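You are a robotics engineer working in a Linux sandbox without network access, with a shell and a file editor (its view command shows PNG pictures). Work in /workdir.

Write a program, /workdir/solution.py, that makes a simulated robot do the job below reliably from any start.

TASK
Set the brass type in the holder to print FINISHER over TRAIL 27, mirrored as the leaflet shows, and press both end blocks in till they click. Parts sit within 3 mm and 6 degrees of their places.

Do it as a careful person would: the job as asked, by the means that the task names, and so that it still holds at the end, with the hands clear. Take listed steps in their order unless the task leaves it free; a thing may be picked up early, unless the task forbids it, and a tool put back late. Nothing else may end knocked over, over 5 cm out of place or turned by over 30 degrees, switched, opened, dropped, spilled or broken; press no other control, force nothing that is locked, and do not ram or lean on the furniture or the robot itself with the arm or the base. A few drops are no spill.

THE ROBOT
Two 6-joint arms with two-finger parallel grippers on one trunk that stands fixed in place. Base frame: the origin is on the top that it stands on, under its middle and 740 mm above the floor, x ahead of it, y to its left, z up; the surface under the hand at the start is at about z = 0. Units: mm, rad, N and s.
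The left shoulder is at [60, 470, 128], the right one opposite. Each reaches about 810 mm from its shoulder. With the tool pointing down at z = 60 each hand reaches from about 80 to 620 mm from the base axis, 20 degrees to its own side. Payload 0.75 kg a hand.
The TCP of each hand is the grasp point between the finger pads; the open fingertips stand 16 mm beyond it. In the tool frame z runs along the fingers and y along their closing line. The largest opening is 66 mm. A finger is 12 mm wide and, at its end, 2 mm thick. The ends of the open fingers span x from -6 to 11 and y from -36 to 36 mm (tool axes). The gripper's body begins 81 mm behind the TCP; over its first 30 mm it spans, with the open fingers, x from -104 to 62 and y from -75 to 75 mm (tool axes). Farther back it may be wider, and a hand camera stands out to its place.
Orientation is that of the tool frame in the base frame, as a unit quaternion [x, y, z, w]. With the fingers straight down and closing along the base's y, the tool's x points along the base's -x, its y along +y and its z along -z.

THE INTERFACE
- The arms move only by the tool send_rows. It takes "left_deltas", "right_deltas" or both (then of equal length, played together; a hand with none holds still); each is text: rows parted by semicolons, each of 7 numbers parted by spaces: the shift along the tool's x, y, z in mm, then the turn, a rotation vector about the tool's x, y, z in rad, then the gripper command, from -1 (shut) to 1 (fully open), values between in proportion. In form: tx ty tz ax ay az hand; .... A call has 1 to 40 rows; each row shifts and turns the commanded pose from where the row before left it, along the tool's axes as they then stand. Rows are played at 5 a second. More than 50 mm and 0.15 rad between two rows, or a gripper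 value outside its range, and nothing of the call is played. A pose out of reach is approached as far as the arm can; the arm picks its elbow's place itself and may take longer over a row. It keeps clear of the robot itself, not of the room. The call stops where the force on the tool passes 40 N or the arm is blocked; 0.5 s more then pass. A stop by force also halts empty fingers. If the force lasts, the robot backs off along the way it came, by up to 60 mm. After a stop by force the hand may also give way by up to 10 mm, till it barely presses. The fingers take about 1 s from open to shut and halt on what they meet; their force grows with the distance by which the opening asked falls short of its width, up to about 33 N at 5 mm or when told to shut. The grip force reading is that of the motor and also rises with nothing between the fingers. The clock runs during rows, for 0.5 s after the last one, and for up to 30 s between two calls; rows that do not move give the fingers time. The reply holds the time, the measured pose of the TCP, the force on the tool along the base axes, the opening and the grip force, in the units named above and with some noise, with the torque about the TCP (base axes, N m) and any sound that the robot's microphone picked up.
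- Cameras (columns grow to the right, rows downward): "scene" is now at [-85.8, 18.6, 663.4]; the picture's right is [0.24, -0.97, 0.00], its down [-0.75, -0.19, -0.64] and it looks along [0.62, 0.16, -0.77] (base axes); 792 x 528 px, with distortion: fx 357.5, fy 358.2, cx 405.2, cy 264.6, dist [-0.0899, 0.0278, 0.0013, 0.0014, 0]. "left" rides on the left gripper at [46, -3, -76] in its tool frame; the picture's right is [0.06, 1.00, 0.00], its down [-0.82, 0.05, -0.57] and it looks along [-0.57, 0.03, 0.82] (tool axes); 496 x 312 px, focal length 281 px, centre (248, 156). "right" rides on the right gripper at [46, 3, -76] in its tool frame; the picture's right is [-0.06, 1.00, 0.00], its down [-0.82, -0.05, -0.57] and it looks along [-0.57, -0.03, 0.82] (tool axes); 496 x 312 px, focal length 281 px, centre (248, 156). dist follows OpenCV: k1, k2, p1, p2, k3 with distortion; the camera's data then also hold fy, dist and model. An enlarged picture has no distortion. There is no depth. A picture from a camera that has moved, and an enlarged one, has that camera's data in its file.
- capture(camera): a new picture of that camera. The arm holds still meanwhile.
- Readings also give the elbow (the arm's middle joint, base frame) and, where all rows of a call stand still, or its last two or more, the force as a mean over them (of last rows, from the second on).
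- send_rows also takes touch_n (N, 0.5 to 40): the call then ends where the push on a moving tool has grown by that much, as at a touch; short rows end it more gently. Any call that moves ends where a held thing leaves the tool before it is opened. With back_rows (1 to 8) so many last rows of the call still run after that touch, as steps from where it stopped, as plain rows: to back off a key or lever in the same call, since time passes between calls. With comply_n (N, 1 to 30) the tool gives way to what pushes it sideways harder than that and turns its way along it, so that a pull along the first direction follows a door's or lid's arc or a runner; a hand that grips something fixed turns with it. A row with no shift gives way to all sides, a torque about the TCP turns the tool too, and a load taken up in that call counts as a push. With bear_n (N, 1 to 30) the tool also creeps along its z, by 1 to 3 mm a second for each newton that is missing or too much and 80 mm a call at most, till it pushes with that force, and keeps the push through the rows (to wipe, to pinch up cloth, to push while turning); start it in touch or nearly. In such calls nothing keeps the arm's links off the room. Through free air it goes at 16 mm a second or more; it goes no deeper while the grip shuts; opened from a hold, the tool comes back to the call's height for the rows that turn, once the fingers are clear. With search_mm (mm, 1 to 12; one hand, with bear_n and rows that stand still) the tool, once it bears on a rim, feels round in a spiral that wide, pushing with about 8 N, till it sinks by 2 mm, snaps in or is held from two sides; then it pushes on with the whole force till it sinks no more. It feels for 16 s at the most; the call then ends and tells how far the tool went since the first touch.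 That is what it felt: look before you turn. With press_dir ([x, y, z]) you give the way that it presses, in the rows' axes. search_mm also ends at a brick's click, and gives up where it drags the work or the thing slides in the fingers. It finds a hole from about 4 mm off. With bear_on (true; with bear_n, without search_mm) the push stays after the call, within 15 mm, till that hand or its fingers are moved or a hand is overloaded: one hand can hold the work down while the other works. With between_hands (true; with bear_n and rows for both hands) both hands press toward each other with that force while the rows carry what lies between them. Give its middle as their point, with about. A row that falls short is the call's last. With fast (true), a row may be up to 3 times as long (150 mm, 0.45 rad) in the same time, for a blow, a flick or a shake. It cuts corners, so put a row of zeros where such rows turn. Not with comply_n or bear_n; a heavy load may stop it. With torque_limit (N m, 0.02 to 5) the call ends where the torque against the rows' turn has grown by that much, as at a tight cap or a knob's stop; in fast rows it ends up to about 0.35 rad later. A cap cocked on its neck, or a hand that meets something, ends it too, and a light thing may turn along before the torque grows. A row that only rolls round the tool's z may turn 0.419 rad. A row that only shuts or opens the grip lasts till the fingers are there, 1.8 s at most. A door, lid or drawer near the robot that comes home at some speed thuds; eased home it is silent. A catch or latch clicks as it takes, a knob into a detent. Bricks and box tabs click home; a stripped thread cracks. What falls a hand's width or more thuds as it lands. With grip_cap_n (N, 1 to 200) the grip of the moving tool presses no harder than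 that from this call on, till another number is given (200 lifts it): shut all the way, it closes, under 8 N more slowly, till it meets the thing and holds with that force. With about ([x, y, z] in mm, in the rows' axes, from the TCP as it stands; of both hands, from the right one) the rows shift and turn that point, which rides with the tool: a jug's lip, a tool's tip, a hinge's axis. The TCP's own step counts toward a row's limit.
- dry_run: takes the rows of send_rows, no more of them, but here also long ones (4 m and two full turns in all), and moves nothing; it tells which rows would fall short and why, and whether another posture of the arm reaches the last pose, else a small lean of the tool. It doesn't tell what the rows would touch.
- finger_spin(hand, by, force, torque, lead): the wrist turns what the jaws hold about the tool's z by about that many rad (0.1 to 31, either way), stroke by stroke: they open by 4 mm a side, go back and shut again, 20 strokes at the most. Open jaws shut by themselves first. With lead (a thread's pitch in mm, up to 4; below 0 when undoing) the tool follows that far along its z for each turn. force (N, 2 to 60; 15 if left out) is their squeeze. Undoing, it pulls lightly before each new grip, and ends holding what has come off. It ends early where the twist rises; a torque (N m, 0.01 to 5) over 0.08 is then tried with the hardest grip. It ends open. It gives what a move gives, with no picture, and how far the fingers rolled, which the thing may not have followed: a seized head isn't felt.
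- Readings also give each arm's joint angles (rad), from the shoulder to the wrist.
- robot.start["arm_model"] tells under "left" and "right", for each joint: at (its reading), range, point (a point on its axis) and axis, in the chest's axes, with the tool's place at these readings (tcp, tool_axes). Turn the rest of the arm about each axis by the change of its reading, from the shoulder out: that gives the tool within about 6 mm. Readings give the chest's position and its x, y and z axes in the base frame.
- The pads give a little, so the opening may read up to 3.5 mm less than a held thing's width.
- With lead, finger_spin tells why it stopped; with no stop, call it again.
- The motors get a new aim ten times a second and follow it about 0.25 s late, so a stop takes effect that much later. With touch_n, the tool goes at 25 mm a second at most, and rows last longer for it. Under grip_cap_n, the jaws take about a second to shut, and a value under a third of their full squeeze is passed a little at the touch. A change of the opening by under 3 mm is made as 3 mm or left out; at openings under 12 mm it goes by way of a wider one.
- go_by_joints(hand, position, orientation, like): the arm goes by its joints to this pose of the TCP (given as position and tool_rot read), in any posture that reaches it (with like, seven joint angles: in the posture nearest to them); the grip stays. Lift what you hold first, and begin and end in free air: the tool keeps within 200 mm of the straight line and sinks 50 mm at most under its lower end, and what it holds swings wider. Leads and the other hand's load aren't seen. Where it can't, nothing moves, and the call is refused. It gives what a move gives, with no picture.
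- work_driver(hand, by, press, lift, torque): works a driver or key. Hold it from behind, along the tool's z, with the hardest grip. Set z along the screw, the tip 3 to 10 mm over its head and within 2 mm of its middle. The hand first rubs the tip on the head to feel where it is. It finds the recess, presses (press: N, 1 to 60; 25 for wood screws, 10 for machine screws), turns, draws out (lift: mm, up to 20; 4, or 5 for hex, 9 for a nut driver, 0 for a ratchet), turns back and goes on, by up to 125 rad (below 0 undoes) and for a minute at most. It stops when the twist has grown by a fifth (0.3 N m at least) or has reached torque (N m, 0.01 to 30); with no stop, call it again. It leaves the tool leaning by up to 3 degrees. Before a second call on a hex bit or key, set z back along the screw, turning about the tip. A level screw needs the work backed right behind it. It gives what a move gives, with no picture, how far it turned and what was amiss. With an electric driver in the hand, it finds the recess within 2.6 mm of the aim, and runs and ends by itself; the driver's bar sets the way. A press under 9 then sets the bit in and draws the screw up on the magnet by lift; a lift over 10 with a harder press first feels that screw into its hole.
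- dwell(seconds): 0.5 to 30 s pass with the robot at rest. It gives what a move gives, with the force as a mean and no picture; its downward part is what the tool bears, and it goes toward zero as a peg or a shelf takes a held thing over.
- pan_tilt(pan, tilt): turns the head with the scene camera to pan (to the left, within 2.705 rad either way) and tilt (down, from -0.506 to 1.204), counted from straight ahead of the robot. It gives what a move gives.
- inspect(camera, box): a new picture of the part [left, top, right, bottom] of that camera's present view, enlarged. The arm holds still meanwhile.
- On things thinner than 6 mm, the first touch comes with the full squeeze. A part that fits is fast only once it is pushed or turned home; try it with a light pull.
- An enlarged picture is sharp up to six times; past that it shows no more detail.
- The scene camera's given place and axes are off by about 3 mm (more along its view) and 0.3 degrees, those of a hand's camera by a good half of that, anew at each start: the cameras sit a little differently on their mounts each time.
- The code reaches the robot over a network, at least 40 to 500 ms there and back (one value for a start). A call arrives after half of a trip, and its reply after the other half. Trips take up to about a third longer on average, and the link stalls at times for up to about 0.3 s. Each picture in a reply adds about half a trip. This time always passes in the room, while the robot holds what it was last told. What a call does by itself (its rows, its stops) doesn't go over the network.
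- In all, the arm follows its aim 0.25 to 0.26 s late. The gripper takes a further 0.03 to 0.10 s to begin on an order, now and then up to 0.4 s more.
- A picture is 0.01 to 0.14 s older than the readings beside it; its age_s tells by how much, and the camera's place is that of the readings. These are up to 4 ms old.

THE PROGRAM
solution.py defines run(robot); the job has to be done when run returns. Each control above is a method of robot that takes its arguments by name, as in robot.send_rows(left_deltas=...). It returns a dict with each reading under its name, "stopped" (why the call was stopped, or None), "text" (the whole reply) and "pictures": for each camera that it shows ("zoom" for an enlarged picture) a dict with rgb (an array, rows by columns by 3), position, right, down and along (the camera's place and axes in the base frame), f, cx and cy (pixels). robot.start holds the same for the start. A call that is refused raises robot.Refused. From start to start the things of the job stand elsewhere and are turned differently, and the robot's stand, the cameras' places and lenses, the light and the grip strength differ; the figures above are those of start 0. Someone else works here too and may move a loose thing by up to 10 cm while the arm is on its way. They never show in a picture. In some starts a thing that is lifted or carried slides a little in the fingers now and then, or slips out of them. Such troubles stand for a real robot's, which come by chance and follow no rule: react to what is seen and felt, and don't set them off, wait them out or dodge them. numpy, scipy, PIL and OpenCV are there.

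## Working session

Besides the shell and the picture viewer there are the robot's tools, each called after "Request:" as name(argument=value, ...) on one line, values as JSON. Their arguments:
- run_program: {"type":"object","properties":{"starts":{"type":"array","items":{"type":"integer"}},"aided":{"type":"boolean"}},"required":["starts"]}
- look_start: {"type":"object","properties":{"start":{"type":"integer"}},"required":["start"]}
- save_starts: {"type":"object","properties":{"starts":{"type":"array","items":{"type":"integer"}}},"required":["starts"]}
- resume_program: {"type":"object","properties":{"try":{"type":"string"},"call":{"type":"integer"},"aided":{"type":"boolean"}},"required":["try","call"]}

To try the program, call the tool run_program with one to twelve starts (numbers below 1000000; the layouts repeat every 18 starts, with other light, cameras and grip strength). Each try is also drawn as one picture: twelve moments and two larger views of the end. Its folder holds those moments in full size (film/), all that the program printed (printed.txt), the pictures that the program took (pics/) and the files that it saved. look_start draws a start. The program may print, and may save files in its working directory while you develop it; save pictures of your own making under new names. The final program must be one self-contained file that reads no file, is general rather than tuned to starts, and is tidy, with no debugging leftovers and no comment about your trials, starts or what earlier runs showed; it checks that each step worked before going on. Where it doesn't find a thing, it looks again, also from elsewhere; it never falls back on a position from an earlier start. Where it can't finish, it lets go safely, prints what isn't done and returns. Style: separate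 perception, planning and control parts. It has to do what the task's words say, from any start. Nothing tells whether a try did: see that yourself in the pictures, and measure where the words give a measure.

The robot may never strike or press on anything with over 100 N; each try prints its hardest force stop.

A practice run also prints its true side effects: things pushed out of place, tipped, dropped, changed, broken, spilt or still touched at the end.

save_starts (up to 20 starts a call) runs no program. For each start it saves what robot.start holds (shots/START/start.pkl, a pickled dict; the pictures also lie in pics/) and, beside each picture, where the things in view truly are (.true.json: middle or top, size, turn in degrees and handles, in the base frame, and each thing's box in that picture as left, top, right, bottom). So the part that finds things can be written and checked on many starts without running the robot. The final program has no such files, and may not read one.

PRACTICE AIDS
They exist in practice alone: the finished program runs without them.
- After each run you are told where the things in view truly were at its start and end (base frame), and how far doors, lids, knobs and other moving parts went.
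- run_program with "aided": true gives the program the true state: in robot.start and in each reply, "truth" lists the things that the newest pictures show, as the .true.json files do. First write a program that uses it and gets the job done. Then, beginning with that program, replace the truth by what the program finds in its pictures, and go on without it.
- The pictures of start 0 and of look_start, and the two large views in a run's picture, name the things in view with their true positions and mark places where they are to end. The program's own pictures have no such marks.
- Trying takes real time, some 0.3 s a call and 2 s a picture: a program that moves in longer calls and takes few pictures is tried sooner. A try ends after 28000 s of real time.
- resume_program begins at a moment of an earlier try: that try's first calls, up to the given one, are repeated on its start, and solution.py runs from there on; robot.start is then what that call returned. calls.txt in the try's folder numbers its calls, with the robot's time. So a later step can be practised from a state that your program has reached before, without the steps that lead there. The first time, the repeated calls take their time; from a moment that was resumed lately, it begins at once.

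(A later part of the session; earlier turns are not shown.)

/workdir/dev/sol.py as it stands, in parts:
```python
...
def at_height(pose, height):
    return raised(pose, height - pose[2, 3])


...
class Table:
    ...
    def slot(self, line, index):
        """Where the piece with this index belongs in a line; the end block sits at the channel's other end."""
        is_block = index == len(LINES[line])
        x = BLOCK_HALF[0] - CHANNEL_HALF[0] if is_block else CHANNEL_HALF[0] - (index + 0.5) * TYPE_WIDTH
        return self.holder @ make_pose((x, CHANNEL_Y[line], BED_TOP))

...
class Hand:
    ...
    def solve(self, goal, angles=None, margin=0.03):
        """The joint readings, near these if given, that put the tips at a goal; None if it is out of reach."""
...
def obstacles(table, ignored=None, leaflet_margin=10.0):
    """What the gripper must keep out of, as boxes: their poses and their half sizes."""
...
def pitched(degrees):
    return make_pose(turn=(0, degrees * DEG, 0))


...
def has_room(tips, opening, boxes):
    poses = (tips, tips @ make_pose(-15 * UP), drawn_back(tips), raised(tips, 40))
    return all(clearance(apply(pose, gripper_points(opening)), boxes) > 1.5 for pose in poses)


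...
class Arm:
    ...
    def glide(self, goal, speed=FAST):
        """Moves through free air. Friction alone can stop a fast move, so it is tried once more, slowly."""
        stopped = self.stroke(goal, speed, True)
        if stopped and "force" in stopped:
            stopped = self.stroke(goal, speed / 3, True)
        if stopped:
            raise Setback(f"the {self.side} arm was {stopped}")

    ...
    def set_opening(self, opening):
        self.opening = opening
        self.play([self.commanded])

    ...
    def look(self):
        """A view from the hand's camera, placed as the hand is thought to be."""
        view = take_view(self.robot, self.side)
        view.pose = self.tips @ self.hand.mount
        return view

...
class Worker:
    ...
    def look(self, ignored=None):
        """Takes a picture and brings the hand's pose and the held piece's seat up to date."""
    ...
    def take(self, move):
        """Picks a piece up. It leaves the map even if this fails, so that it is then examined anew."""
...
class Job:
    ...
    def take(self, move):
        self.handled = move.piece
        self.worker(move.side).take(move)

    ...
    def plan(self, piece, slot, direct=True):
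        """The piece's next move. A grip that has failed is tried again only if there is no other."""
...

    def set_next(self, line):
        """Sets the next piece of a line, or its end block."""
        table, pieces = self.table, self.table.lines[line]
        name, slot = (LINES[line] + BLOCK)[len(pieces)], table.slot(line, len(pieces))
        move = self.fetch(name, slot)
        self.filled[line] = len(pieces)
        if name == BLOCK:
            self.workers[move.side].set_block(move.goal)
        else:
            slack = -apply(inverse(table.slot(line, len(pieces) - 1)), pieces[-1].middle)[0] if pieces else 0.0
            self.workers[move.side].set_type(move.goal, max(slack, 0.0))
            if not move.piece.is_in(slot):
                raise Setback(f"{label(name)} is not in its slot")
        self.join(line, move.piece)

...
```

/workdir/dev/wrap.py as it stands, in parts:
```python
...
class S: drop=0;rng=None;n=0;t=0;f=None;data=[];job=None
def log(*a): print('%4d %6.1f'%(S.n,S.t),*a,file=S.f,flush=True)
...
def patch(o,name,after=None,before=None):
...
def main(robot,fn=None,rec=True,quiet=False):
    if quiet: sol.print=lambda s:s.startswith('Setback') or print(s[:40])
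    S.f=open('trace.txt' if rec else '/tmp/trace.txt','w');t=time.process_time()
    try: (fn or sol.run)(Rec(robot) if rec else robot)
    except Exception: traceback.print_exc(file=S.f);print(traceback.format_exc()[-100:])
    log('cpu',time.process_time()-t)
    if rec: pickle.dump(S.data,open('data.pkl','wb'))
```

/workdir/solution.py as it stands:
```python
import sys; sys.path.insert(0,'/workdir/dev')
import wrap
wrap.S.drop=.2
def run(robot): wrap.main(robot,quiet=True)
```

```bash
cd /workdir/dev; cat > odd.sh <<'EOF'
# odd.sh NNN : slips count and unusual events
for d in /workdir/runs/$1_*; do r=$(basename $d); echo "== $r slips $(python3 ev.py $r | grep -c slip)"; python3 ev.py $r | awk 'NR>1 && ($2!="slip" || length($0)>175 || /planF/)' | cut -c1-${2:-420}; done
EOF
sh odd.sh 027
```

```text
== 027_start35 slips 9
== 027_start36 slips 9
== 027_start37 slips 12
229 a piece is not where it was: 253:v5 0.97 ?@165,-95,10 u0,1,0 planT3.9s r?>228,7,10 p-1/-0; 293:v5 1.00 ?@220,0,10 u0,1,0 r?>164,-0,3 p-41/30; 335:st I@163,-1,10 lI>set p-0/0; 
== 027_start38 slips 7
== 027_start48 slips 11
== 027_start49 slips 11
```

```bash
cd /workdir/dev; cat > solution_spare.py <<'EOF'
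import sys; sys.path.insert(0,'/workdir/dev')
import wrap,sol,numpy as np
from sol import *
wrap.S.drop=.1
todo={2:'P',9:'5'}
def before(job,line):
    name=todo.pop(sum(job.filled),None)
    if not name: return
    p=[p for p in job.table.loose if p.name==name][0];m=job.plan(p,job.table.slot(0,0),False);job.take(m);w=job.workers[m.side];a=w.arm
    wrap.log('KNOCK',name)
    for pitch in (45,-45,30,-30):
        g=at_height(a.tips,75)@pitched(pitch)
        if a.hand.solve(g) is not None and has_room(g,36.,obstacles(job.table)): a.glide(g);break
    a.set_opening(40.);w.look()
wrap.patch(sol.Job,'set_next',before=before)
def run(robot): wrap.main(robot,quiet=True)
EOF
cp solution_spare.py ../solution.py
```

```text
(no output)
```

Request:
run_program(starts=[39,40,41,42,50])

```text
start 39: the program ran to its end; ended at 1433 s after 858 calls; force stops 0; side effects: none; picture: runs/028_start39/film.png
truly, at the start (base frame, mm): letter f type middle [472.0, -35.0, 18.0], turned -112.0 degrees; letter i type middle [369.0, 432.0, 18.0], turned -66.0 degrees; letter n type middle [342.0, 370.0, 18.0], turned -66.0 degrees; letter i type middle [409.0, -58.0, 18.0], turned -112.0 degrees; letter s type middle [502.0, -95.0, 18.0], turned -112.0 degrees; letter h type middle [433.0, 411.0, 18.0], turned -66.0 degrees; letter e type middle [439.0, -118.0, 18.0], turned -112.0 degrees; letter r type middle [406.0, 350.0, 18.0], turned -66.0 degrees; letter t type middle [360.0, 329.0, 18.0], turned -66.0 degrees; letter r type middle [519.0, -53.0, 18.0], turned -112.0 degrees; letter a type middle [414.0, 452.0, 18.0], turned -66.0 degrees; letter i type middle [392.0, -99.0, 18.0], turned -112.0 degrees; letter l type middle [387.0, 391.0,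 18.0], turned -66.0 degrees; blank space type middle [455.0, -76.0, 17.0], turned -112.0 degrees; figure two type middle [451.0, 370.0, 18.0], turned -66.0 degrees; figure seven type middle [426.0, -16.0, 18.0], turned -112.0 degrees
truly, at the end (base frame, mm): letter f type middle [407.0, 107.0, 34.0], turned -90.0 degrees; letter i type middle [353.0, 152.0, 34.0], turned -90.0 degrees; letter n type middle [407.0, 137.0, 34.0], turned -90.0 degrees; letter i type middle [407.0, 122.0, 34.0], turned -90.0 degrees; letter s type middle [407.0, 167.0, 34.0], turned -90.0 degrees; letter h type middle [407.0, 182.0, 34.0], turned -90.0 degrees; letter e type middle [407.0, 198.0, 34.0], turned -90.0 degrees; letter r type middle [407.0, 213.0, 34.0], turned -90.0 degrees; letter t type middle [353.0, 107.0, 34.0], turned -90.0 degrees; letter r type middle [353.0, 122.0, 34.0], turned -90.0 degrees; letter a type middle [353.0, 137.0, 34.0], turned -90.0 degrees; letter i type middle [407.0, 152.0, 34.0], turned -90.0 degrees; letter l type middle [353.0, 167.0, 34.0], turned -90.0 degrees; blank space type middle [353.0, 182.0, 33.0], turned -90.0 degrees; figure two type middle [353.0, 197.0, 34.0], turned -90.0 degrees; figure seven type middle [353.0, 212.0, 34.0], turned -90.0 degrees
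Both lines are set and both end blocks h

start 40: the program ran to its end; ended at 1845 s after 943 calls; force stops 0; side effects: none; picture: runs/028_start40/film.png
truly, at the start (base frame, mm): letter f type middle [341.0, 4.0, 18.0], turned -88.0 degrees; letter i type middle [263.0, 446.0, 18.0], turned -84.0 degrees; letter n type middle [218.0, 396.0, 18.0], turned -84.0 degrees; letter i type middle [292.0, -43.0, 18.0], turned -88.0 degrees; letter s type middle [392.0, -40.0, 18.0], turned -88.0 degrees; letter h type middle [318.0, 407.0, 18.0], turned -84.0 degrees; letter e type middle [343.0, -86.0, 18.0], turned -88.0 degrees; letter r type middle [273.0, 357.0, 18.0], turned -84.0 degrees; letter t type middle [223.0, 351.0, 18.0], turned -84.0 degrees; letter r type middle [391.0, 5.0, 18.0], turned -88.0 degrees; letter a type middle [313.0, 452.0, 18.0], turned -84.0 degrees; letter i type middle [293.0, -88.0, 18.0], turned -88.0 degrees; letter l type middle [268.0, 402.0, 18.0], turned -84.0 degrees; blank space type middle [342.0, -41.0, 17.0], turned -88.0 degrees; figure two type middle [323.0, 363.0, 18.0], turned -84.0 degrees; figure seven type middle [291.0, 2.0, 18.0], turned -88.0 degrees
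truly, at the end (base frame, mm): letter f type middle [407.0, 107.0, 34.0], turned -90.0 degrees; letter i type middle [407.0, 152.0, 34.0], turned -90.0 degrees; letter n type middle [407.0, 137.0, 34.0], turned -90.0 degrees; letter i type middle [407.0, 122.0, 34.0], turned -90.0 degrees; letter s type middle [407.0, 167.0, 34.0], turned -90.0 degrees; letter h type middle [407.0, 183.0, 34.0], turned -91.0 degrees; letter e type middle [407.0, 198.0, 34.0], turned -90.0 degrees; letter r type middle [407.0, 213.0, 34.0], turned -90.0 degrees; letter t type middle [353.0, 107.0, 34.0], turned -90.0 degrees; letter r type middle [353.0, 122.0, 34.0], turned -90.0 degrees; letter a type middle [353.0, 137.0, 34.0], turned -90.0 degrees; letter i type middle [353.0, 152.0, 34.0], turned -90.0 degrees; letter l type middle [353.0, 167.0, 34.0], turned -90.0 degrees; blank space type middle [353.0, 182.0, 33.0], turned -90.0 degrees; figure two type middle [353.0, 197.0, 34.0], turned -90.0 degrees; figure seven type middle [353.0, 212.0, 34.0], turned -90.0 degrees
Not done: the last check of the table.

start 41: the program ran to its end; ended at 2204 s after 1080 calls; force stops 0; side effects: none; picture: runs/028_start41/film.png
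truly, at the start (base frame, mm): letter f type middle [182.0, -102.0, 18.0], turned -108.0 degrees; letter i type middle [338.0, 368.0, 18.0], turned -80.0 degrees; letter n type middle [296.0, 315.0, 18.0], turned -80.0 degrees; letter i type middle [120.0, -129.0, 18.0], turned -108.0 degrees; letter s type middle [215.0, -160.0, 18.0], turned -108.0 degrees; letter h type middle [394.0, 332.0, 18.0], turned -80.0 degrees; letter e type middle [154.0, -188.0, 18.0], turned -108.0 degrees; letter r type middle [353.0, 279.0, 18.0], turned -80.0 degrees; letter t type middle [303.0, 271.0, 18.0], turned -80.0 degrees; letter r type middle [229.0, -117.0, 18.0], turned -108.0 degrees; letter a type middle [387.0, 376.0, 18.0], turned -80.0 degrees; letter i type middle [106.0, -172.0, 18.0], turned -108.0 degrees; letter l type middle [345.0, 324.0, 18.0], turned -80.0 degrees; blank space type middle [168.0, -145.0, 17.0], turned -108.0 degrees; figure two type middle [402.0, 288.0, 18.0], turned -80.0 degrees; figure seven type middle [134.0, -87.0, 18.0], turned -108.0 degrees
truly, at the end (base frame, mm): letter f type middle [307.0, 7.0, 34.0], turned -90.0 degrees; letter i type middle [253.0, 52.0, 34.0], turned -90.0 degrees; letter n type middle [307.0, 37.0, 34.0], turned -90.0 degrees; letter i type middle [307.0, 22.0, 34.0], turned -90.0 degrees; letter s type middle [307.0, 67.0, 34.0], turned -90.0 degrees; letter h type middle [307.0, 82.0, 34.0], turned -90.0 degrees; letter e type middle [307.0, 97.0, 34.0], turned -90.0 degrees; letter r type middle [307.0, 112.0, 34.0], turned -90.0 degrees; letter t type middle [253.0, 7.0, 34.0], turned -90.0 degrees; letter r type middle [253.0, 22.0, 34.0], turned -90.0 degrees; letter a type middle [253.0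, 37.0, 34.0], turned -90.0 degrees; letter i type middle [307.0, 52.0, 34.0], turned -90.0 degrees; letter l type middle [253.0, 67.0, 34.0], turned -90.0 degrees; blank space type middle [253.0, 82.0, 33.0], turned -90.0 degrees; figure two type middle [253.0, 97.0, 34.0], turned -90.0 degrees; figure seven type middle [253.0, 112.0, 34.0], turned -90.0 degrees
Not done: the last check of the table.

start 42: the program ran to its end; ended at 2263 s after 1025 calls; force stops 0; side effects: none; picture: runs/028_start42/film.png
truly, at the start (base frame, mm): letter f type middle [365.0, -34.0, 18.0], turned -82.0 degrees; letter i type middle [273.0, 452.0, 18.0], turned -91.0 degrees; letter n type middle [222.0, 408.0, 18.0], turned -91.0 degrees; letter i type middle [322.0, -86.0, 18.0], turned -82.0 degrees; letter s type middle [421.0, -72.0, 18.0], turned -82.0 degrees; letter h type middle [322.0, 406.0, 18.0], turned -91.0 degrees; letter e type middle [378.0, -124.0, 18.0], turned -82.0 degrees; letter r type middle [272.0, 362.0, 18.0], turned -91.0 degrees; letter t type middle [222.0, 363.0, 18.0], turned -91.0 degrees; letter r type middle [415.0, -28.0, 18.0], turned -82.0 degrees; letter a type middle [323.0, 451.0, 18.0], turned -91.0 degrees; letter i type middle [328.0, -131.0, 18.0], turned -82.0 degrees; letter l type middle [272.0, 407.0, 18.0], turned -91.0 degrees; blank space type middle [372.0, -79.0, 17.0], turned -82.0 degrees; figure two type middle [322.0, 361.0, 18.0], turned -91.0 degrees; figure seven type middle [316.0, -41.0, 18.0], turned -82.0 degrees
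truly, at the end (base frame, mm): letter f type middle [407.0, 107.0, 34.0], turned -90.0 degrees; letter i type middle [407.0, 152.0, 34.0], turned -90.0 degrees; letter n type middle [407.0, 137.0, 34.0], turned -90.0 degrees; letter i type middle [407.0, 122.0, 34.0], turned -90.0 degrees; letter s type middle [407.0, 167.0, 34.0], turned -90.0 degrees; letter h type middle [407.0, 182.0, 34.0], turned -90.0 degrees; letter e type middle [407.0, 197.0, 34.0], turned -90.0 degrees; letter r type middle [407.0, 213.0, 34.0], turned -90.0 degrees; letter t type middle [353.0, 107.0, 34.0], turned -90.0 degrees; letter r type middle [353.0, 122.0, 34.0], turned -90.0 degrees; letter a type middle [353.0, 137.0, 34.0], turned -90.0 degrees; letter i type middle [353.0, 152.0, 34.0], turned -90.0 degrees; letter l type middle [353.0, 167.0, 34.0], turned -90.0 degrees; blank space type middle [353.0, 182.0, 33.0], turned -90.0 degrees; figure two type middle [353.0, 197.0, 34.0], turned -90.0 degrees; figure seven type middle [353.0, 212.0, 34.0], turned -90.0 degrees
Not done: the last check of the table.

start 50: the program ran to its end; ended at 1936 s after 1110 calls; force stops 0; side effects: none; picture: runs/028_start50/film.png
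truly, at the start (base frame, mm): letter f type middle [455.0, -64.0, 18.0], turned -118.0 degrees; letter i type middle [305.0, 437.0, 18.0], turned -68.0 degrees; letter n type middle [275.0, 377.0, 18.0], turned -68.0 degrees; letter i type middle [390.0, -81.0, 18.0], turned -118.0 degrees; letter s type middle [478.0, -127.0, 18.0], turned -118.0 degrees; letter h type middle [368.0, 414.0, 18.0], turned -68.0 degrees; letter e type middle [413.0, -144.0, 18.0], turned -118.0 degrees; letter r type middle [338.0, 353.0, 18.0], turned -68.0 degrees; letter t type middle [292.0, 335.0, 18.0], turned -68.0 degrees; letter r type middle [499.0, -88.0, 18.0], turned -118.0 degrees; letter a type middle [351.0, 456.0, 18.0], turned -68.0 degrees; letter i type middle [369.0, -121.0, 18.0], turned -118.0 degrees; letter l type middle [321.0, 395.0, 18.0], turned -68.0 degrees; blank space type middle [434.0, -104.0, 17.0], turned -118.0 degrees; figure two type middle [385.0, 372.0, 18.0], turned -68.0 degrees; figure seven type middle [411.0, -41.0, 18.0], turned -118.0 degrees
truly, at the end (base frame, mm): letter f type middle [407.0, 107.0, 34.0], turned -90.0 degrees; letter i type middle [353.0, 152.0, 34.0], turned -90.0 degrees; letter n type middle [407.0, 137.0, 34.0], turned -90.0 degrees; letter i type middle [407.0, 122.0, 34.0], turned -90.0 degrees; letter s type middle [407.0, 167.0, 34.0], turned -90.0 degrees; letter h type middle [407.0, 182.0, 34.0], turned -90.0 degrees; letter e type middle [407.0, 197.0, 34.0], turned -90.0 degrees; letter r type middle [407.0, 212.0, 34.0], turned -90.0 degrees; letter t type middle [353.0, 107.0, 34.0], turned -90.0 degrees; letter r type middle [353.0, 122.0, 34.0], turned -90.0 degrees; letter a type middle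 [353.0, 137.0, 34.0], turned -90.0 degrees; letter i type middle [407.0, 152.0, 34.0], turned -90.0 degrees; letter l type middle [353.0, 167.0, 34.0], turned -90.0 degrees; blank space type middle [353.0, 182.0, 33.0], turned -90.0 degrees; figure two type middle [353.0, 197.0, 34.0], turned -90.0 degrees; figure seven type middle [353.0, 212.0, 34.0], turned -90.0 degrees
Both lines are set and both end blocks h
```

```bash
cd /workdir/dev; sh odd.sh 028 200 | awk '/^==/{n=0} n++<7'; for s in 39 40 41 42 50; do grep SURVEY ../runs/028_start$s/trace.txt | sed -n '1p;$p' | grep -oE "'[P5]'\([^)]*\)" | tr '\n' ' '; echo; done
```

```text
== 028_start39 slips 5
616 the blank is not where it was: 631:v3 1.02 _@452,-81,16 u0,0,1 r_>200,0,0 p-10/-10; 
== 028_start40 slips 4
191 the I is not where it was: 215:st I@155,-81,10 lI>set p-0/0; 
638 slip 7: 664:v5 1.12 ?@327,18,15 u0,-1,0 l?>270,120,10 p1/-0; 705:v5 0.97 ?@280,119,10 u0,1,0 l?>276,100,3 p-41/30; 750:st 7@278,99,10 l7>set p-0/0; planF112.0s planF112.2s 
846 the 5 cannot be brought to its place: planF112.3s 
854 the 5 cannot be brought to its place: planF112.5s 
861 the 5 cannot be brought to its place: planF116.9s 
868 the 5 cannot be brought to its place: planF113.8s 
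== 028_start41 slips 8
42 the F is not where it was: 66:st F@177,48,10 lF>set p-0/0; 
734 slip 5: 757:st 5@280,359,16 rR>180,0,0 p-0/-0; planF102.4s planF110.5s 
981 the P cannot be brought to its place: planF106.0s 
989 the P cannot be brought to its place: planF111.6s 
995 the P cannot be brought to its place: planF103.4s 
1001 the P cannot be brought to its place: planF100.8s 
== 028_start42 slips 7
759 slip L: 781:st L@311,303,10 lL>set p-0/0; planF100.0s 
933 the 5 cannot be brought to its place: planF105.3s 
941 the 5 cannot be brought to its place: planF106.6s 
946 the 5 cannot be brought to its place: planF105.9s 
952 the 5 cannot be brought to its place: planF100.6s 
957 the 5 cannot be brought to its place: planF103.0s 
== 028_start50 slips 8
'5'(322,408,-66) 'P'(482,-141,-112) '5'(322,409,-65) 'P'(482,-140,-112) 
'5'(216,437,-84) 'P'(396,-89,-88) '5'(277,258,-90) 'P'(395,-89,-88) 
'5'(291,359,-80) 'P'(201,-203,-108) '5'(280,359,-87) 'P'(180,55,-90) 
'P'(430,-120,-81) '5'(224,449,-91) '5'(238,280,-90) 'P'(199,-97,-90) 
'5'(264,417,-68) 'P'(463,-170,-118) '5'(265,417,-69) 'P'(463,-169,-117) 
```

```bash
cd /workdir; ls . dev src; wc -l src/*; cat src/6_plan.py
```

```text
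.:
dev
pics
runs
shots
solution.py
src
start0

dev:
__pycache__
ba.py
build.sh
dr.py
ed.py
ev.py
fallen109.pkl
fallen113.pkl
fallen222.pkl
fallen262.pkl
fallen335.pkl
fallen48.pkl
fallen481.pkl
fallen51.pkl
fallen511.pkl
fallen548.pkl
fallen621.pkl
fallen72.pkl
fallen73.pkl
first.pkl
fv.py
glyph.py
glyph2.py
glyph_avg.pkl
hb.py
hold.pkl
hooks.py
hv.py
lay.py
loc.pkl
lv.py
mk.py
mont.py
odd.sh
pm.py
pr.py
replay.py
resume.txt
smoke.sh
sol.py
sol_020.py
sol_021.py
sol_025.py
sol_027.py
solution_dev.py
solution_resume.py
solution_spare.py
solution_stress.py
st.py
t1.py
t2.py
t3.py
t4.py
t5.py
t6.py
t7.py
t8.py
t9.py
tables.pkl
tf.py
th.py
tho.py
tk.py
tl.py
tp.py
tq.py
tr.sh
ts.py
ts1.py
tt.py
u.py
wide.py
wrap.py
x.py

src:
1_base.py
2_vision.py
3_models.py
4_survey.py
5_hand.py
5b_fallen.py
6_plan.py
7_control.py
8_job.py
   244 src/1_base.py
   242 src/2_vision.py
   154 src/3_models.py
   256 src/4_survey.py
   205 src/5_hand.py
   187 src/5b_fallen.py
   291 src/6_plan.py
   163 src/7_control.py
   419 src/8_job.py
  2161 total
# ======================================================================================
# Planning
# ======================================================================================
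# A grip is the pose of the tips in the frame of the piece that they hold.

FINGERS_DOWN = make_pose(turn=(0, np.pi, 0))
CARRY_HEIGHT, SURVEY_HEIGHT = 68.0, 200.0
POLE_HALF, POLE_FOOT_HALF = 35.0, 55.0
FULL_OPENING, CHANNEL_OPENING = 66.0, 30.0
GRIP_OFFSETS = ((0, 0, -1.5), (0, 0, -5), (4, 0, -2), (-4, 0, -2))
ELBOW_BENDS = (0.88, 0.63, 0.35)  # a nearly straight arm is the last resort: friction drowns what it feels
MOST_LEAN = 21 * DEG  # a piece that is let go leaning less than this is sure to tip onto its lowest side


@dataclass
class Move:
    """One arm's carrying of a piece to a goal pose, which is either its final place or a stop on the way."""
    side: str
    piece: Piece
    grip: np.ndarray
    opening: float
    goal: np.ndarray
    final: bool


def obstacles(table, ignored=None, leaflet_margin=10.0):
    """What the gripper must keep out of, as boxes: their poses and their half sizes."""
    boxes = [(np.eye(4), (2000, 2000, 0)), (np.eye(4), (POLE_HALF, POLE_HALF, 700)),
             (np.eye(4), (POLE_FOOT_HALF, POLE_FOOT_HALF, 30)), (table.holder, (*PLATE_HALF, PLATE_TOP)),
             (table.holder, (123, 12, PLATE_TOP)), (table.holder, (*BED_HALF, BED_TOP))]
    for y, side in itertools.product(CHANNEL_Y, (-1, 1)):
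        rail, wall = (0, y + side * (CHANNEL_HALF[1] + RAIL_WIDTH / 2), 0), (side * (RAIL_END - 4), y, 0)
        boxes += [(table.holder @ make_pose(rail), (RAIL_END, RAIL_WIDTH / 2, RAIL_TOP)),
                  (table.holder @ make_pose(wall), (4, CHANNEL_HALF[1], RAIL_TOP))]
    boxes += [(tray, (*TRAY_HALF, TRAY_RIM)) for tray in table.trays]
    boxes += [(carton, CARTON_HALF) for carton in table.cartons]
    boxes += [(piece.pose @ make_pose(UP * piece.size / 2), piece.size / 2) for piece in table.pieces
              if piece is not ignored]
    if table.leaflet is not None:
        boxes.append((table.leaflet @ make_pose((0, 0, -50)), np.r_[LEAFLET_HALF, 47] + leaflet_margin))
    return tuple(np.array(part) for part in zip(*boxes))


@functools.lru_cache(None)
def gripper_points(opening):
    """Points on the gripper's surface and on its camera's line of sight, in the frame of the tips."""
    share, side, height = grid((-1, -0.5, 0, 0.5, 1), (-1, 1), np.r_[0:36:3, 36:81:9]).T
    fingers = [np.c_[share * (5.3 + 0.35 * height), side * (opening / 2 + thickness), -height]
               for thickness in (0.1 * height, 2 + 0.43 * height)]
    body = grid(np.linspace(-62, 62, 5), np.linspace(-75, 75, 9), (-95, -130, -200))
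    motor = grid((-110, -85), np.linspace(-30, 30, 4), (-95, -130, -170))
    sight = np.linspace((20, 0, -33), (43, 0, -109), 9)
    return np.vstack(fingers + [body, motor, sight])


def clearance(points, boxes):
    """How far the nearest of these points is from the nearest box; negative inside."""
    poses, halves = boxes
    return (abs((points - poses[:, None, :3, 3]) @ poses[:, :3, :3]) - halves[:, None]).max(-1).min()


def pitched(degrees):
    return make_pose(turn=(0, degrees * DEG, 0))


def slant(tips):
    """How far the fingers point away from straight down."""
    return np.arccos(np.clip(-tips[2, 2], -1, 1))


def drawn_back(tips):
    """The pose from which the open fingers come in along their length."""
    return tips @ make_pose(UP * max(CARRY_HEIGHT - tips[2, 3], 30) / tips[2, 2])


def has_room(tips, opening, boxes):
    poses = (tips, tips @ make_pose(-15 * UP), drawn_back(tips), raised(tips, 40))
    return all(clearance(apply(pose, gripper_points(opening)), boxes) > 1.5 for pose in poses)


def reaches(hand, tips, bend=ELBOW_BENDS[-1]):
    """Whether a hand can work at this pose and above it, with its elbow bent at least so far."""
    solutions = ((hand.solve(pose), pose) for pose in (drawn_back(tips), raised(tips, 40), tips))
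    return all(angles is not None and angles[2] > bend and hand.room(angles, pose) > 0.13 for angles, pose in solutions)


def within_reach(hand, tips):
    """This pose, moved toward the shoulder or away from it as far as the arm needs."""
    inward = unit((hand.chain.shoulder - tips[:3, 3]) * (1, 1, 0))
    poses = (make_pose(shift * inward) @ tips for shift in (0, 5, -5, 10, -10, 20, -20, 40, -40, 80))
    return next((pose for pose in poses if hand.solve(pose) is not None), tips)


def holds(piece):
    """The grips at a piece's middle that take it from above by two opposite sides; the steepest first."""
    middle = make_pose(UP * piece.size / 2)
    grips = [middle @ turn @ pitched(pitch) for turn in QUARTER_TURNS for pitch in range(-40, 50, 10)]
    grips = [grip for grip in grips if slant(piece.pose @ grip) < 45 * DEG and abs((piece.pose @ grip)[2, 1]) < 0.6]
    return sorted(grips, key=lambda grip: slant(piece.pose @ grip) - 0.03 * grip[1, 1] - 0.03 * abs(grip[1, 1]))


def rough_holds(piece):
    """The grips from straight above that reach past a piece's middle: by its sides, its edges, its corners."""
    place = piece.middle - 5 * UP
    grips = [inverse(piece.pose) @ level_pose(place, yaw * DEG) @ FINGERS_DOWN for yaw in range(0, 360, 10)]
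    return sorted(grips, key=lambda grip: piece.width_in(grip) + 20 * abs(grip[:3, 1]).min())


def plan_grip(hand, piece, hold, boxes, bend, offsets=GRIP_OFFSETS):
    """A grip near this hold, and an opening, for which the fingers have room; None if there is none."""
    tips = piece.pose @ hold
    failed = any(norm((tips - pose)[:3, 3]) < 8 and angle_between(tips, pose) < 6 * DEG for pose in hand.failed_grips)
    if not failed and reaches(hand, tips, bend):
        for offset, spare in itertools.product(offsets, (16, 8)):
            grip, opening = hold @ make_pose(offset), float(round(piece.width_in(hold) + spare))
            if has_room(piece.pose @ grip, opening, boxes):
                return grip, opening
    return None


def plan_setting(hand, piece, slot, boxes, bend):
    """The move that takes a piece straight to its slot, with the camera on the line's open side."""
    for hold in holds(piece):
        across = hold[1, 1] > 0.9 or (piece.name == BLOCK and hold[1, 1] < -0.9)
        if across and slant(hold) < 15 * DEG and hold[2, 0] < 0.01:
            goal = slot if hold[1, 1] > 0 else slot @ HALF_TURN
            found = plan_grip(hand, piece, hold, boxes, bend, GRIP_OFFSETS[:1])
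            if found and reaches(hand, goal @ found[0]):
                return Move(hand.side, piece, *found, goal, True)
    return None


def settled(attitude):
    """The attitude into which a leaning body tips."""
    axis = attitude[:3, abs(attitude[2, :3]).argmax()]
    tilt = np.cross(axis * np.sign(axis[2]), UP)
    return make_pose(turn=unit(tilt) * np.arcsin(norm(tilt))) @ attitude


def resting_on(spot, piece, attitude):
    """The piece in an attitude, with its middle over a spot and its lowest corner on it."""
    turned = Piece(piece.name, attitude)
    return Piece(piece.name, make_pose(spot - np.r_[turned.middle[:2], turned.corners[:, 2].min()]) @ attitude)


def best_release(grip):
    """The cost and the attitude of letting a piece go from this grip so that it ends most nearly upright."""
    options = []
    for pitch in range(-30, 40, 10):
        attitude = FINGERS_DOWN @ pitched(pitch) @ inverse(grip)
        lean = angle_between(attitude, settled(attitude))
        cost = abs(pitch * DEG) + 3 * lean + 10 * (lean > MOST_LEAN) + 4 * (1 - settled(attitude)[2, 2])
        options.append((cost, attitude))
    return min(options, key=lambda option: option[0])


def raising_holds(piece):
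    """A piece's holds; first those from which it is most easily stood up."""
    return sorted(holds(piece), key=lambda hold: round(slant(piece.pose @ hold) + best_release(hold)[0], 2))


def free_spots(table, boxes, effort):
    """The bare spots with room for a piece: the handiest, and a thinner choice of the others."""
    def cost(spot):
        from_leaflet = np.inf if table.leaflet is None else apply(inverse(table.leaflet), spot)[2]
        return effort(spot) + 3 * max(110 - from_leaflet, 160 - norm(spot), 0)

    spots = sorted((spot for spot in table.bare if clearance(spot[None] + 32 * UP, boxes) > 31), key=cost)
    return spots[:8] + spots[8:120:6]


def landings(hand, piece, grip, opening, spots, boxes, heading):
    """The poses on bare spots in which a hand can let a piece go, each with the piece as it then rests."""
    attitude = best_release(grip)[1]
    for turn, spot in itertools.product((0, 45, -45, 90, -90, 135, -135, 180), spots):
        turned = level_pose((0, 0, 0), heading - yaw_of(settled(attitude)) + turn * DEG) @ attitude
        goal = resting_on(spot, piece, turned).pose
        if has_room(goal @ grip, opening, boxes) and reaches(hand, goal @ grip, ELBOW_BENDS[1]):
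            yield goal, resting_on(spot, piece, settled(turned))


def plan_landing(hand, table, piece, grip, opening, origin):
    """Where to put down a held piece: on the nearest bare spot, or else where it came from."""
    boxes = obstacles(table)
    spots = free_spots(table, boxes, lambda spot: norm(spot - piece.middle))
    return next(landings(hand, piece, grip, opening, spots, boxes, yaw_of(table.holder)), [origin])[0]


def plan_transfer(hands, table, piece, slot, boxes, bend, least, choice=raising_holds):
    """The move that puts a piece on a bare spot, as nearly upright as can be, from where it can go on.

    From there the first of the hands must be able to set it, or else to turn it up further.
    The height of its z must end as least or more: 1 is upright, 0 on its side, -1 upside down.
    """
    def effort(spot):
        reach = max(norm((spot - either.chain.shoulder)[:2]) for either in (hand, hands[0]))
        return norm(spot - piece.middle) + norm(spot - slot[:3, 3]) + 6 * max(reach - 480, 0)

    def leads_on(rested):
        if rested.upright:
            return not piece.upright or plan_setting(hands[0], rested, slot, boxes, bend + 0.05)
        inward = unit((hand.chain.shoulder - rested.middle) * (1, 1, 0))
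        return all(plan_transfer([hand], table, rested.nudged(error * DEG, error * inward), slot, boxes, bend,
                                 round(rested.pose[2, 2]) + 1) for error in (-5, 5))

    options = [hold for hold in choice(piece) if settled(best_release(hold)[1])[2, 2] > least - 0.5]
    grips = ((hand, plan_grip(hand, piece, hold, boxes, bend)) for hold in options for hand in hands)
    for hand, (grip, opening) in itertools.islice((pair for pair in grips if pair[1]), 4):
        spots = free_spots(table, boxes, effort)
        for goal, rested in itertools.islice(landings(hand, piece, grip, opening, spots, boxes, yaw_of(slot)), 0, 100, 3):
            if leads_on(rested):
                return Move(hand.side, piece, grip, opening, goal, False)
    return None


def plan_move(hands, table, piece, slot, direct=True):
    """The next move of a piece toward a slot; None if no hand can take it."""
    hands = sorted(hands, key=lambda hand: norm(hand.chain.shoulder - table.holder[:3, 3]))
    if not reaches(hands[0], slot @ FINGERS_DOWN):
        hands.reverse()
    least = 1 if piece.upright else -1
    for leaflet_margin, bend in [(10, bend) for bend in ELBOW_BENDS] + [(-4, ELBOW_BENDS[-1])]:
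        boxes = obstacles(table, piece, leaflet_margin)
        move = ((direct and plan_setting(hands[0], piece, slot, boxes, bend))
                or plan_transfer(hands, table, piece, slot, boxes, bend, least))
        if move:
            return move
    return plan_transfer(hands, table, piece, slot, boxes, ELBOW_BENDS[-1], least, rough_holds)


def plan_circling(hand, table, point):
    """The poses from which a hand's camera sees a point from up to four sides."""
    def usable(pose):
        return has_room(pose, FULL_OPENING, boxes) and reaches(hand, pose)

    def from_side(side):
        poses = (level_pose((*point[:2], CARRY_HEIGHT + 10), toward + (side + turn) * DEG) @ FINGERS_DOWN
                 @ make_pose((distance, 0, 0)) for distance in (70, 100, 30) for turn in (0, 25, -25))
        return itertools.islice(filter(usable, poses), 1)

    boxes, toward = obstacles(table), np.arctan2(*(point - hand.chain.shoulder)[1::-1])
    return [pose for side in (-135, -45, 45, 135) for pose in from_side(side)]


def plan_lookouts(hand, table):
    """The high poses from which a hand's camera sees its side of the table."""
    inward = -np.sign(hand.chain.shoulder[1])
    poses = [at_height(level_pose(hand.chain.shoulder, inward * turn * DEG) @ make_pose((reach, 0, 0)) @ FINGERS_DOWN,
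                       SURVEY_HEIGHT - 40) for turn in (80, 45, 10, -25) for reach in (220, 380)]
    return [pose for pose in poses if has_room(pose, FULL_OPENING, obstacles(table)) and reaches(hand, pose)]


def straight_path(hand, angles, goal, shares):
    """The joint angles at these shares of the straight way to a goal; None if it leaves the arm's reach."""
    end = hand.solve(goal)
    if end is None:
        return None
    start = hand.forward(angles)[0]
    margin = min(hand.room(angles, start), 0) - 0.02
    path = []
    for share in shares:
        blend = angles + share * (end - angles)
        pose = hand.forward(blend)[0]
        pose[:3, 3] = (start + share * (goal - start))[:3, 3]
        path.append(hand.solve(pose, blend, margin))
    return None if any(step is None for step in path) else path


def plan_route(hand, angles, goal, table):
    """The waypoints to a goal that keep the arm within its reach and the gripper clear of everything."""
    boxes = obstacles(table)
    start = hand.forward(angles)[0]

    def room(pose):
        return clearance(apply(pose, gripper_points(36.0)), boxes)

    def is_free(origin, end):
        path = straight_path(hand, origin, end, np.linspace(0.05, 0.95, 12)) if origin is not None else None
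        return path is not None and all(room(hand.forward(step)[0]) > needed for step in path)

    needed = min(room(start) - 1, room(goal) - 1, 15)
    if is_free(angles, goal):
        return [goal]
    places = grid(np.arange(150, 451, 75), np.arange(-400, 401, 80), [max(start[2, 3], goal[2, 3])])
    for place in sorted(places, key=lambda place: norm(place - start[:3, 3]) + norm(place - goal[:3, 3])):
        for via in (make_pose(place, turn_of(start)), make_pose(place, turn_of(goal))):
            if room(via) > needed and is_free(angles, via) and is_free(hand.solve(via), goal):
                return [via, goal]
    raise Setback("there is no free way for the hand")
```

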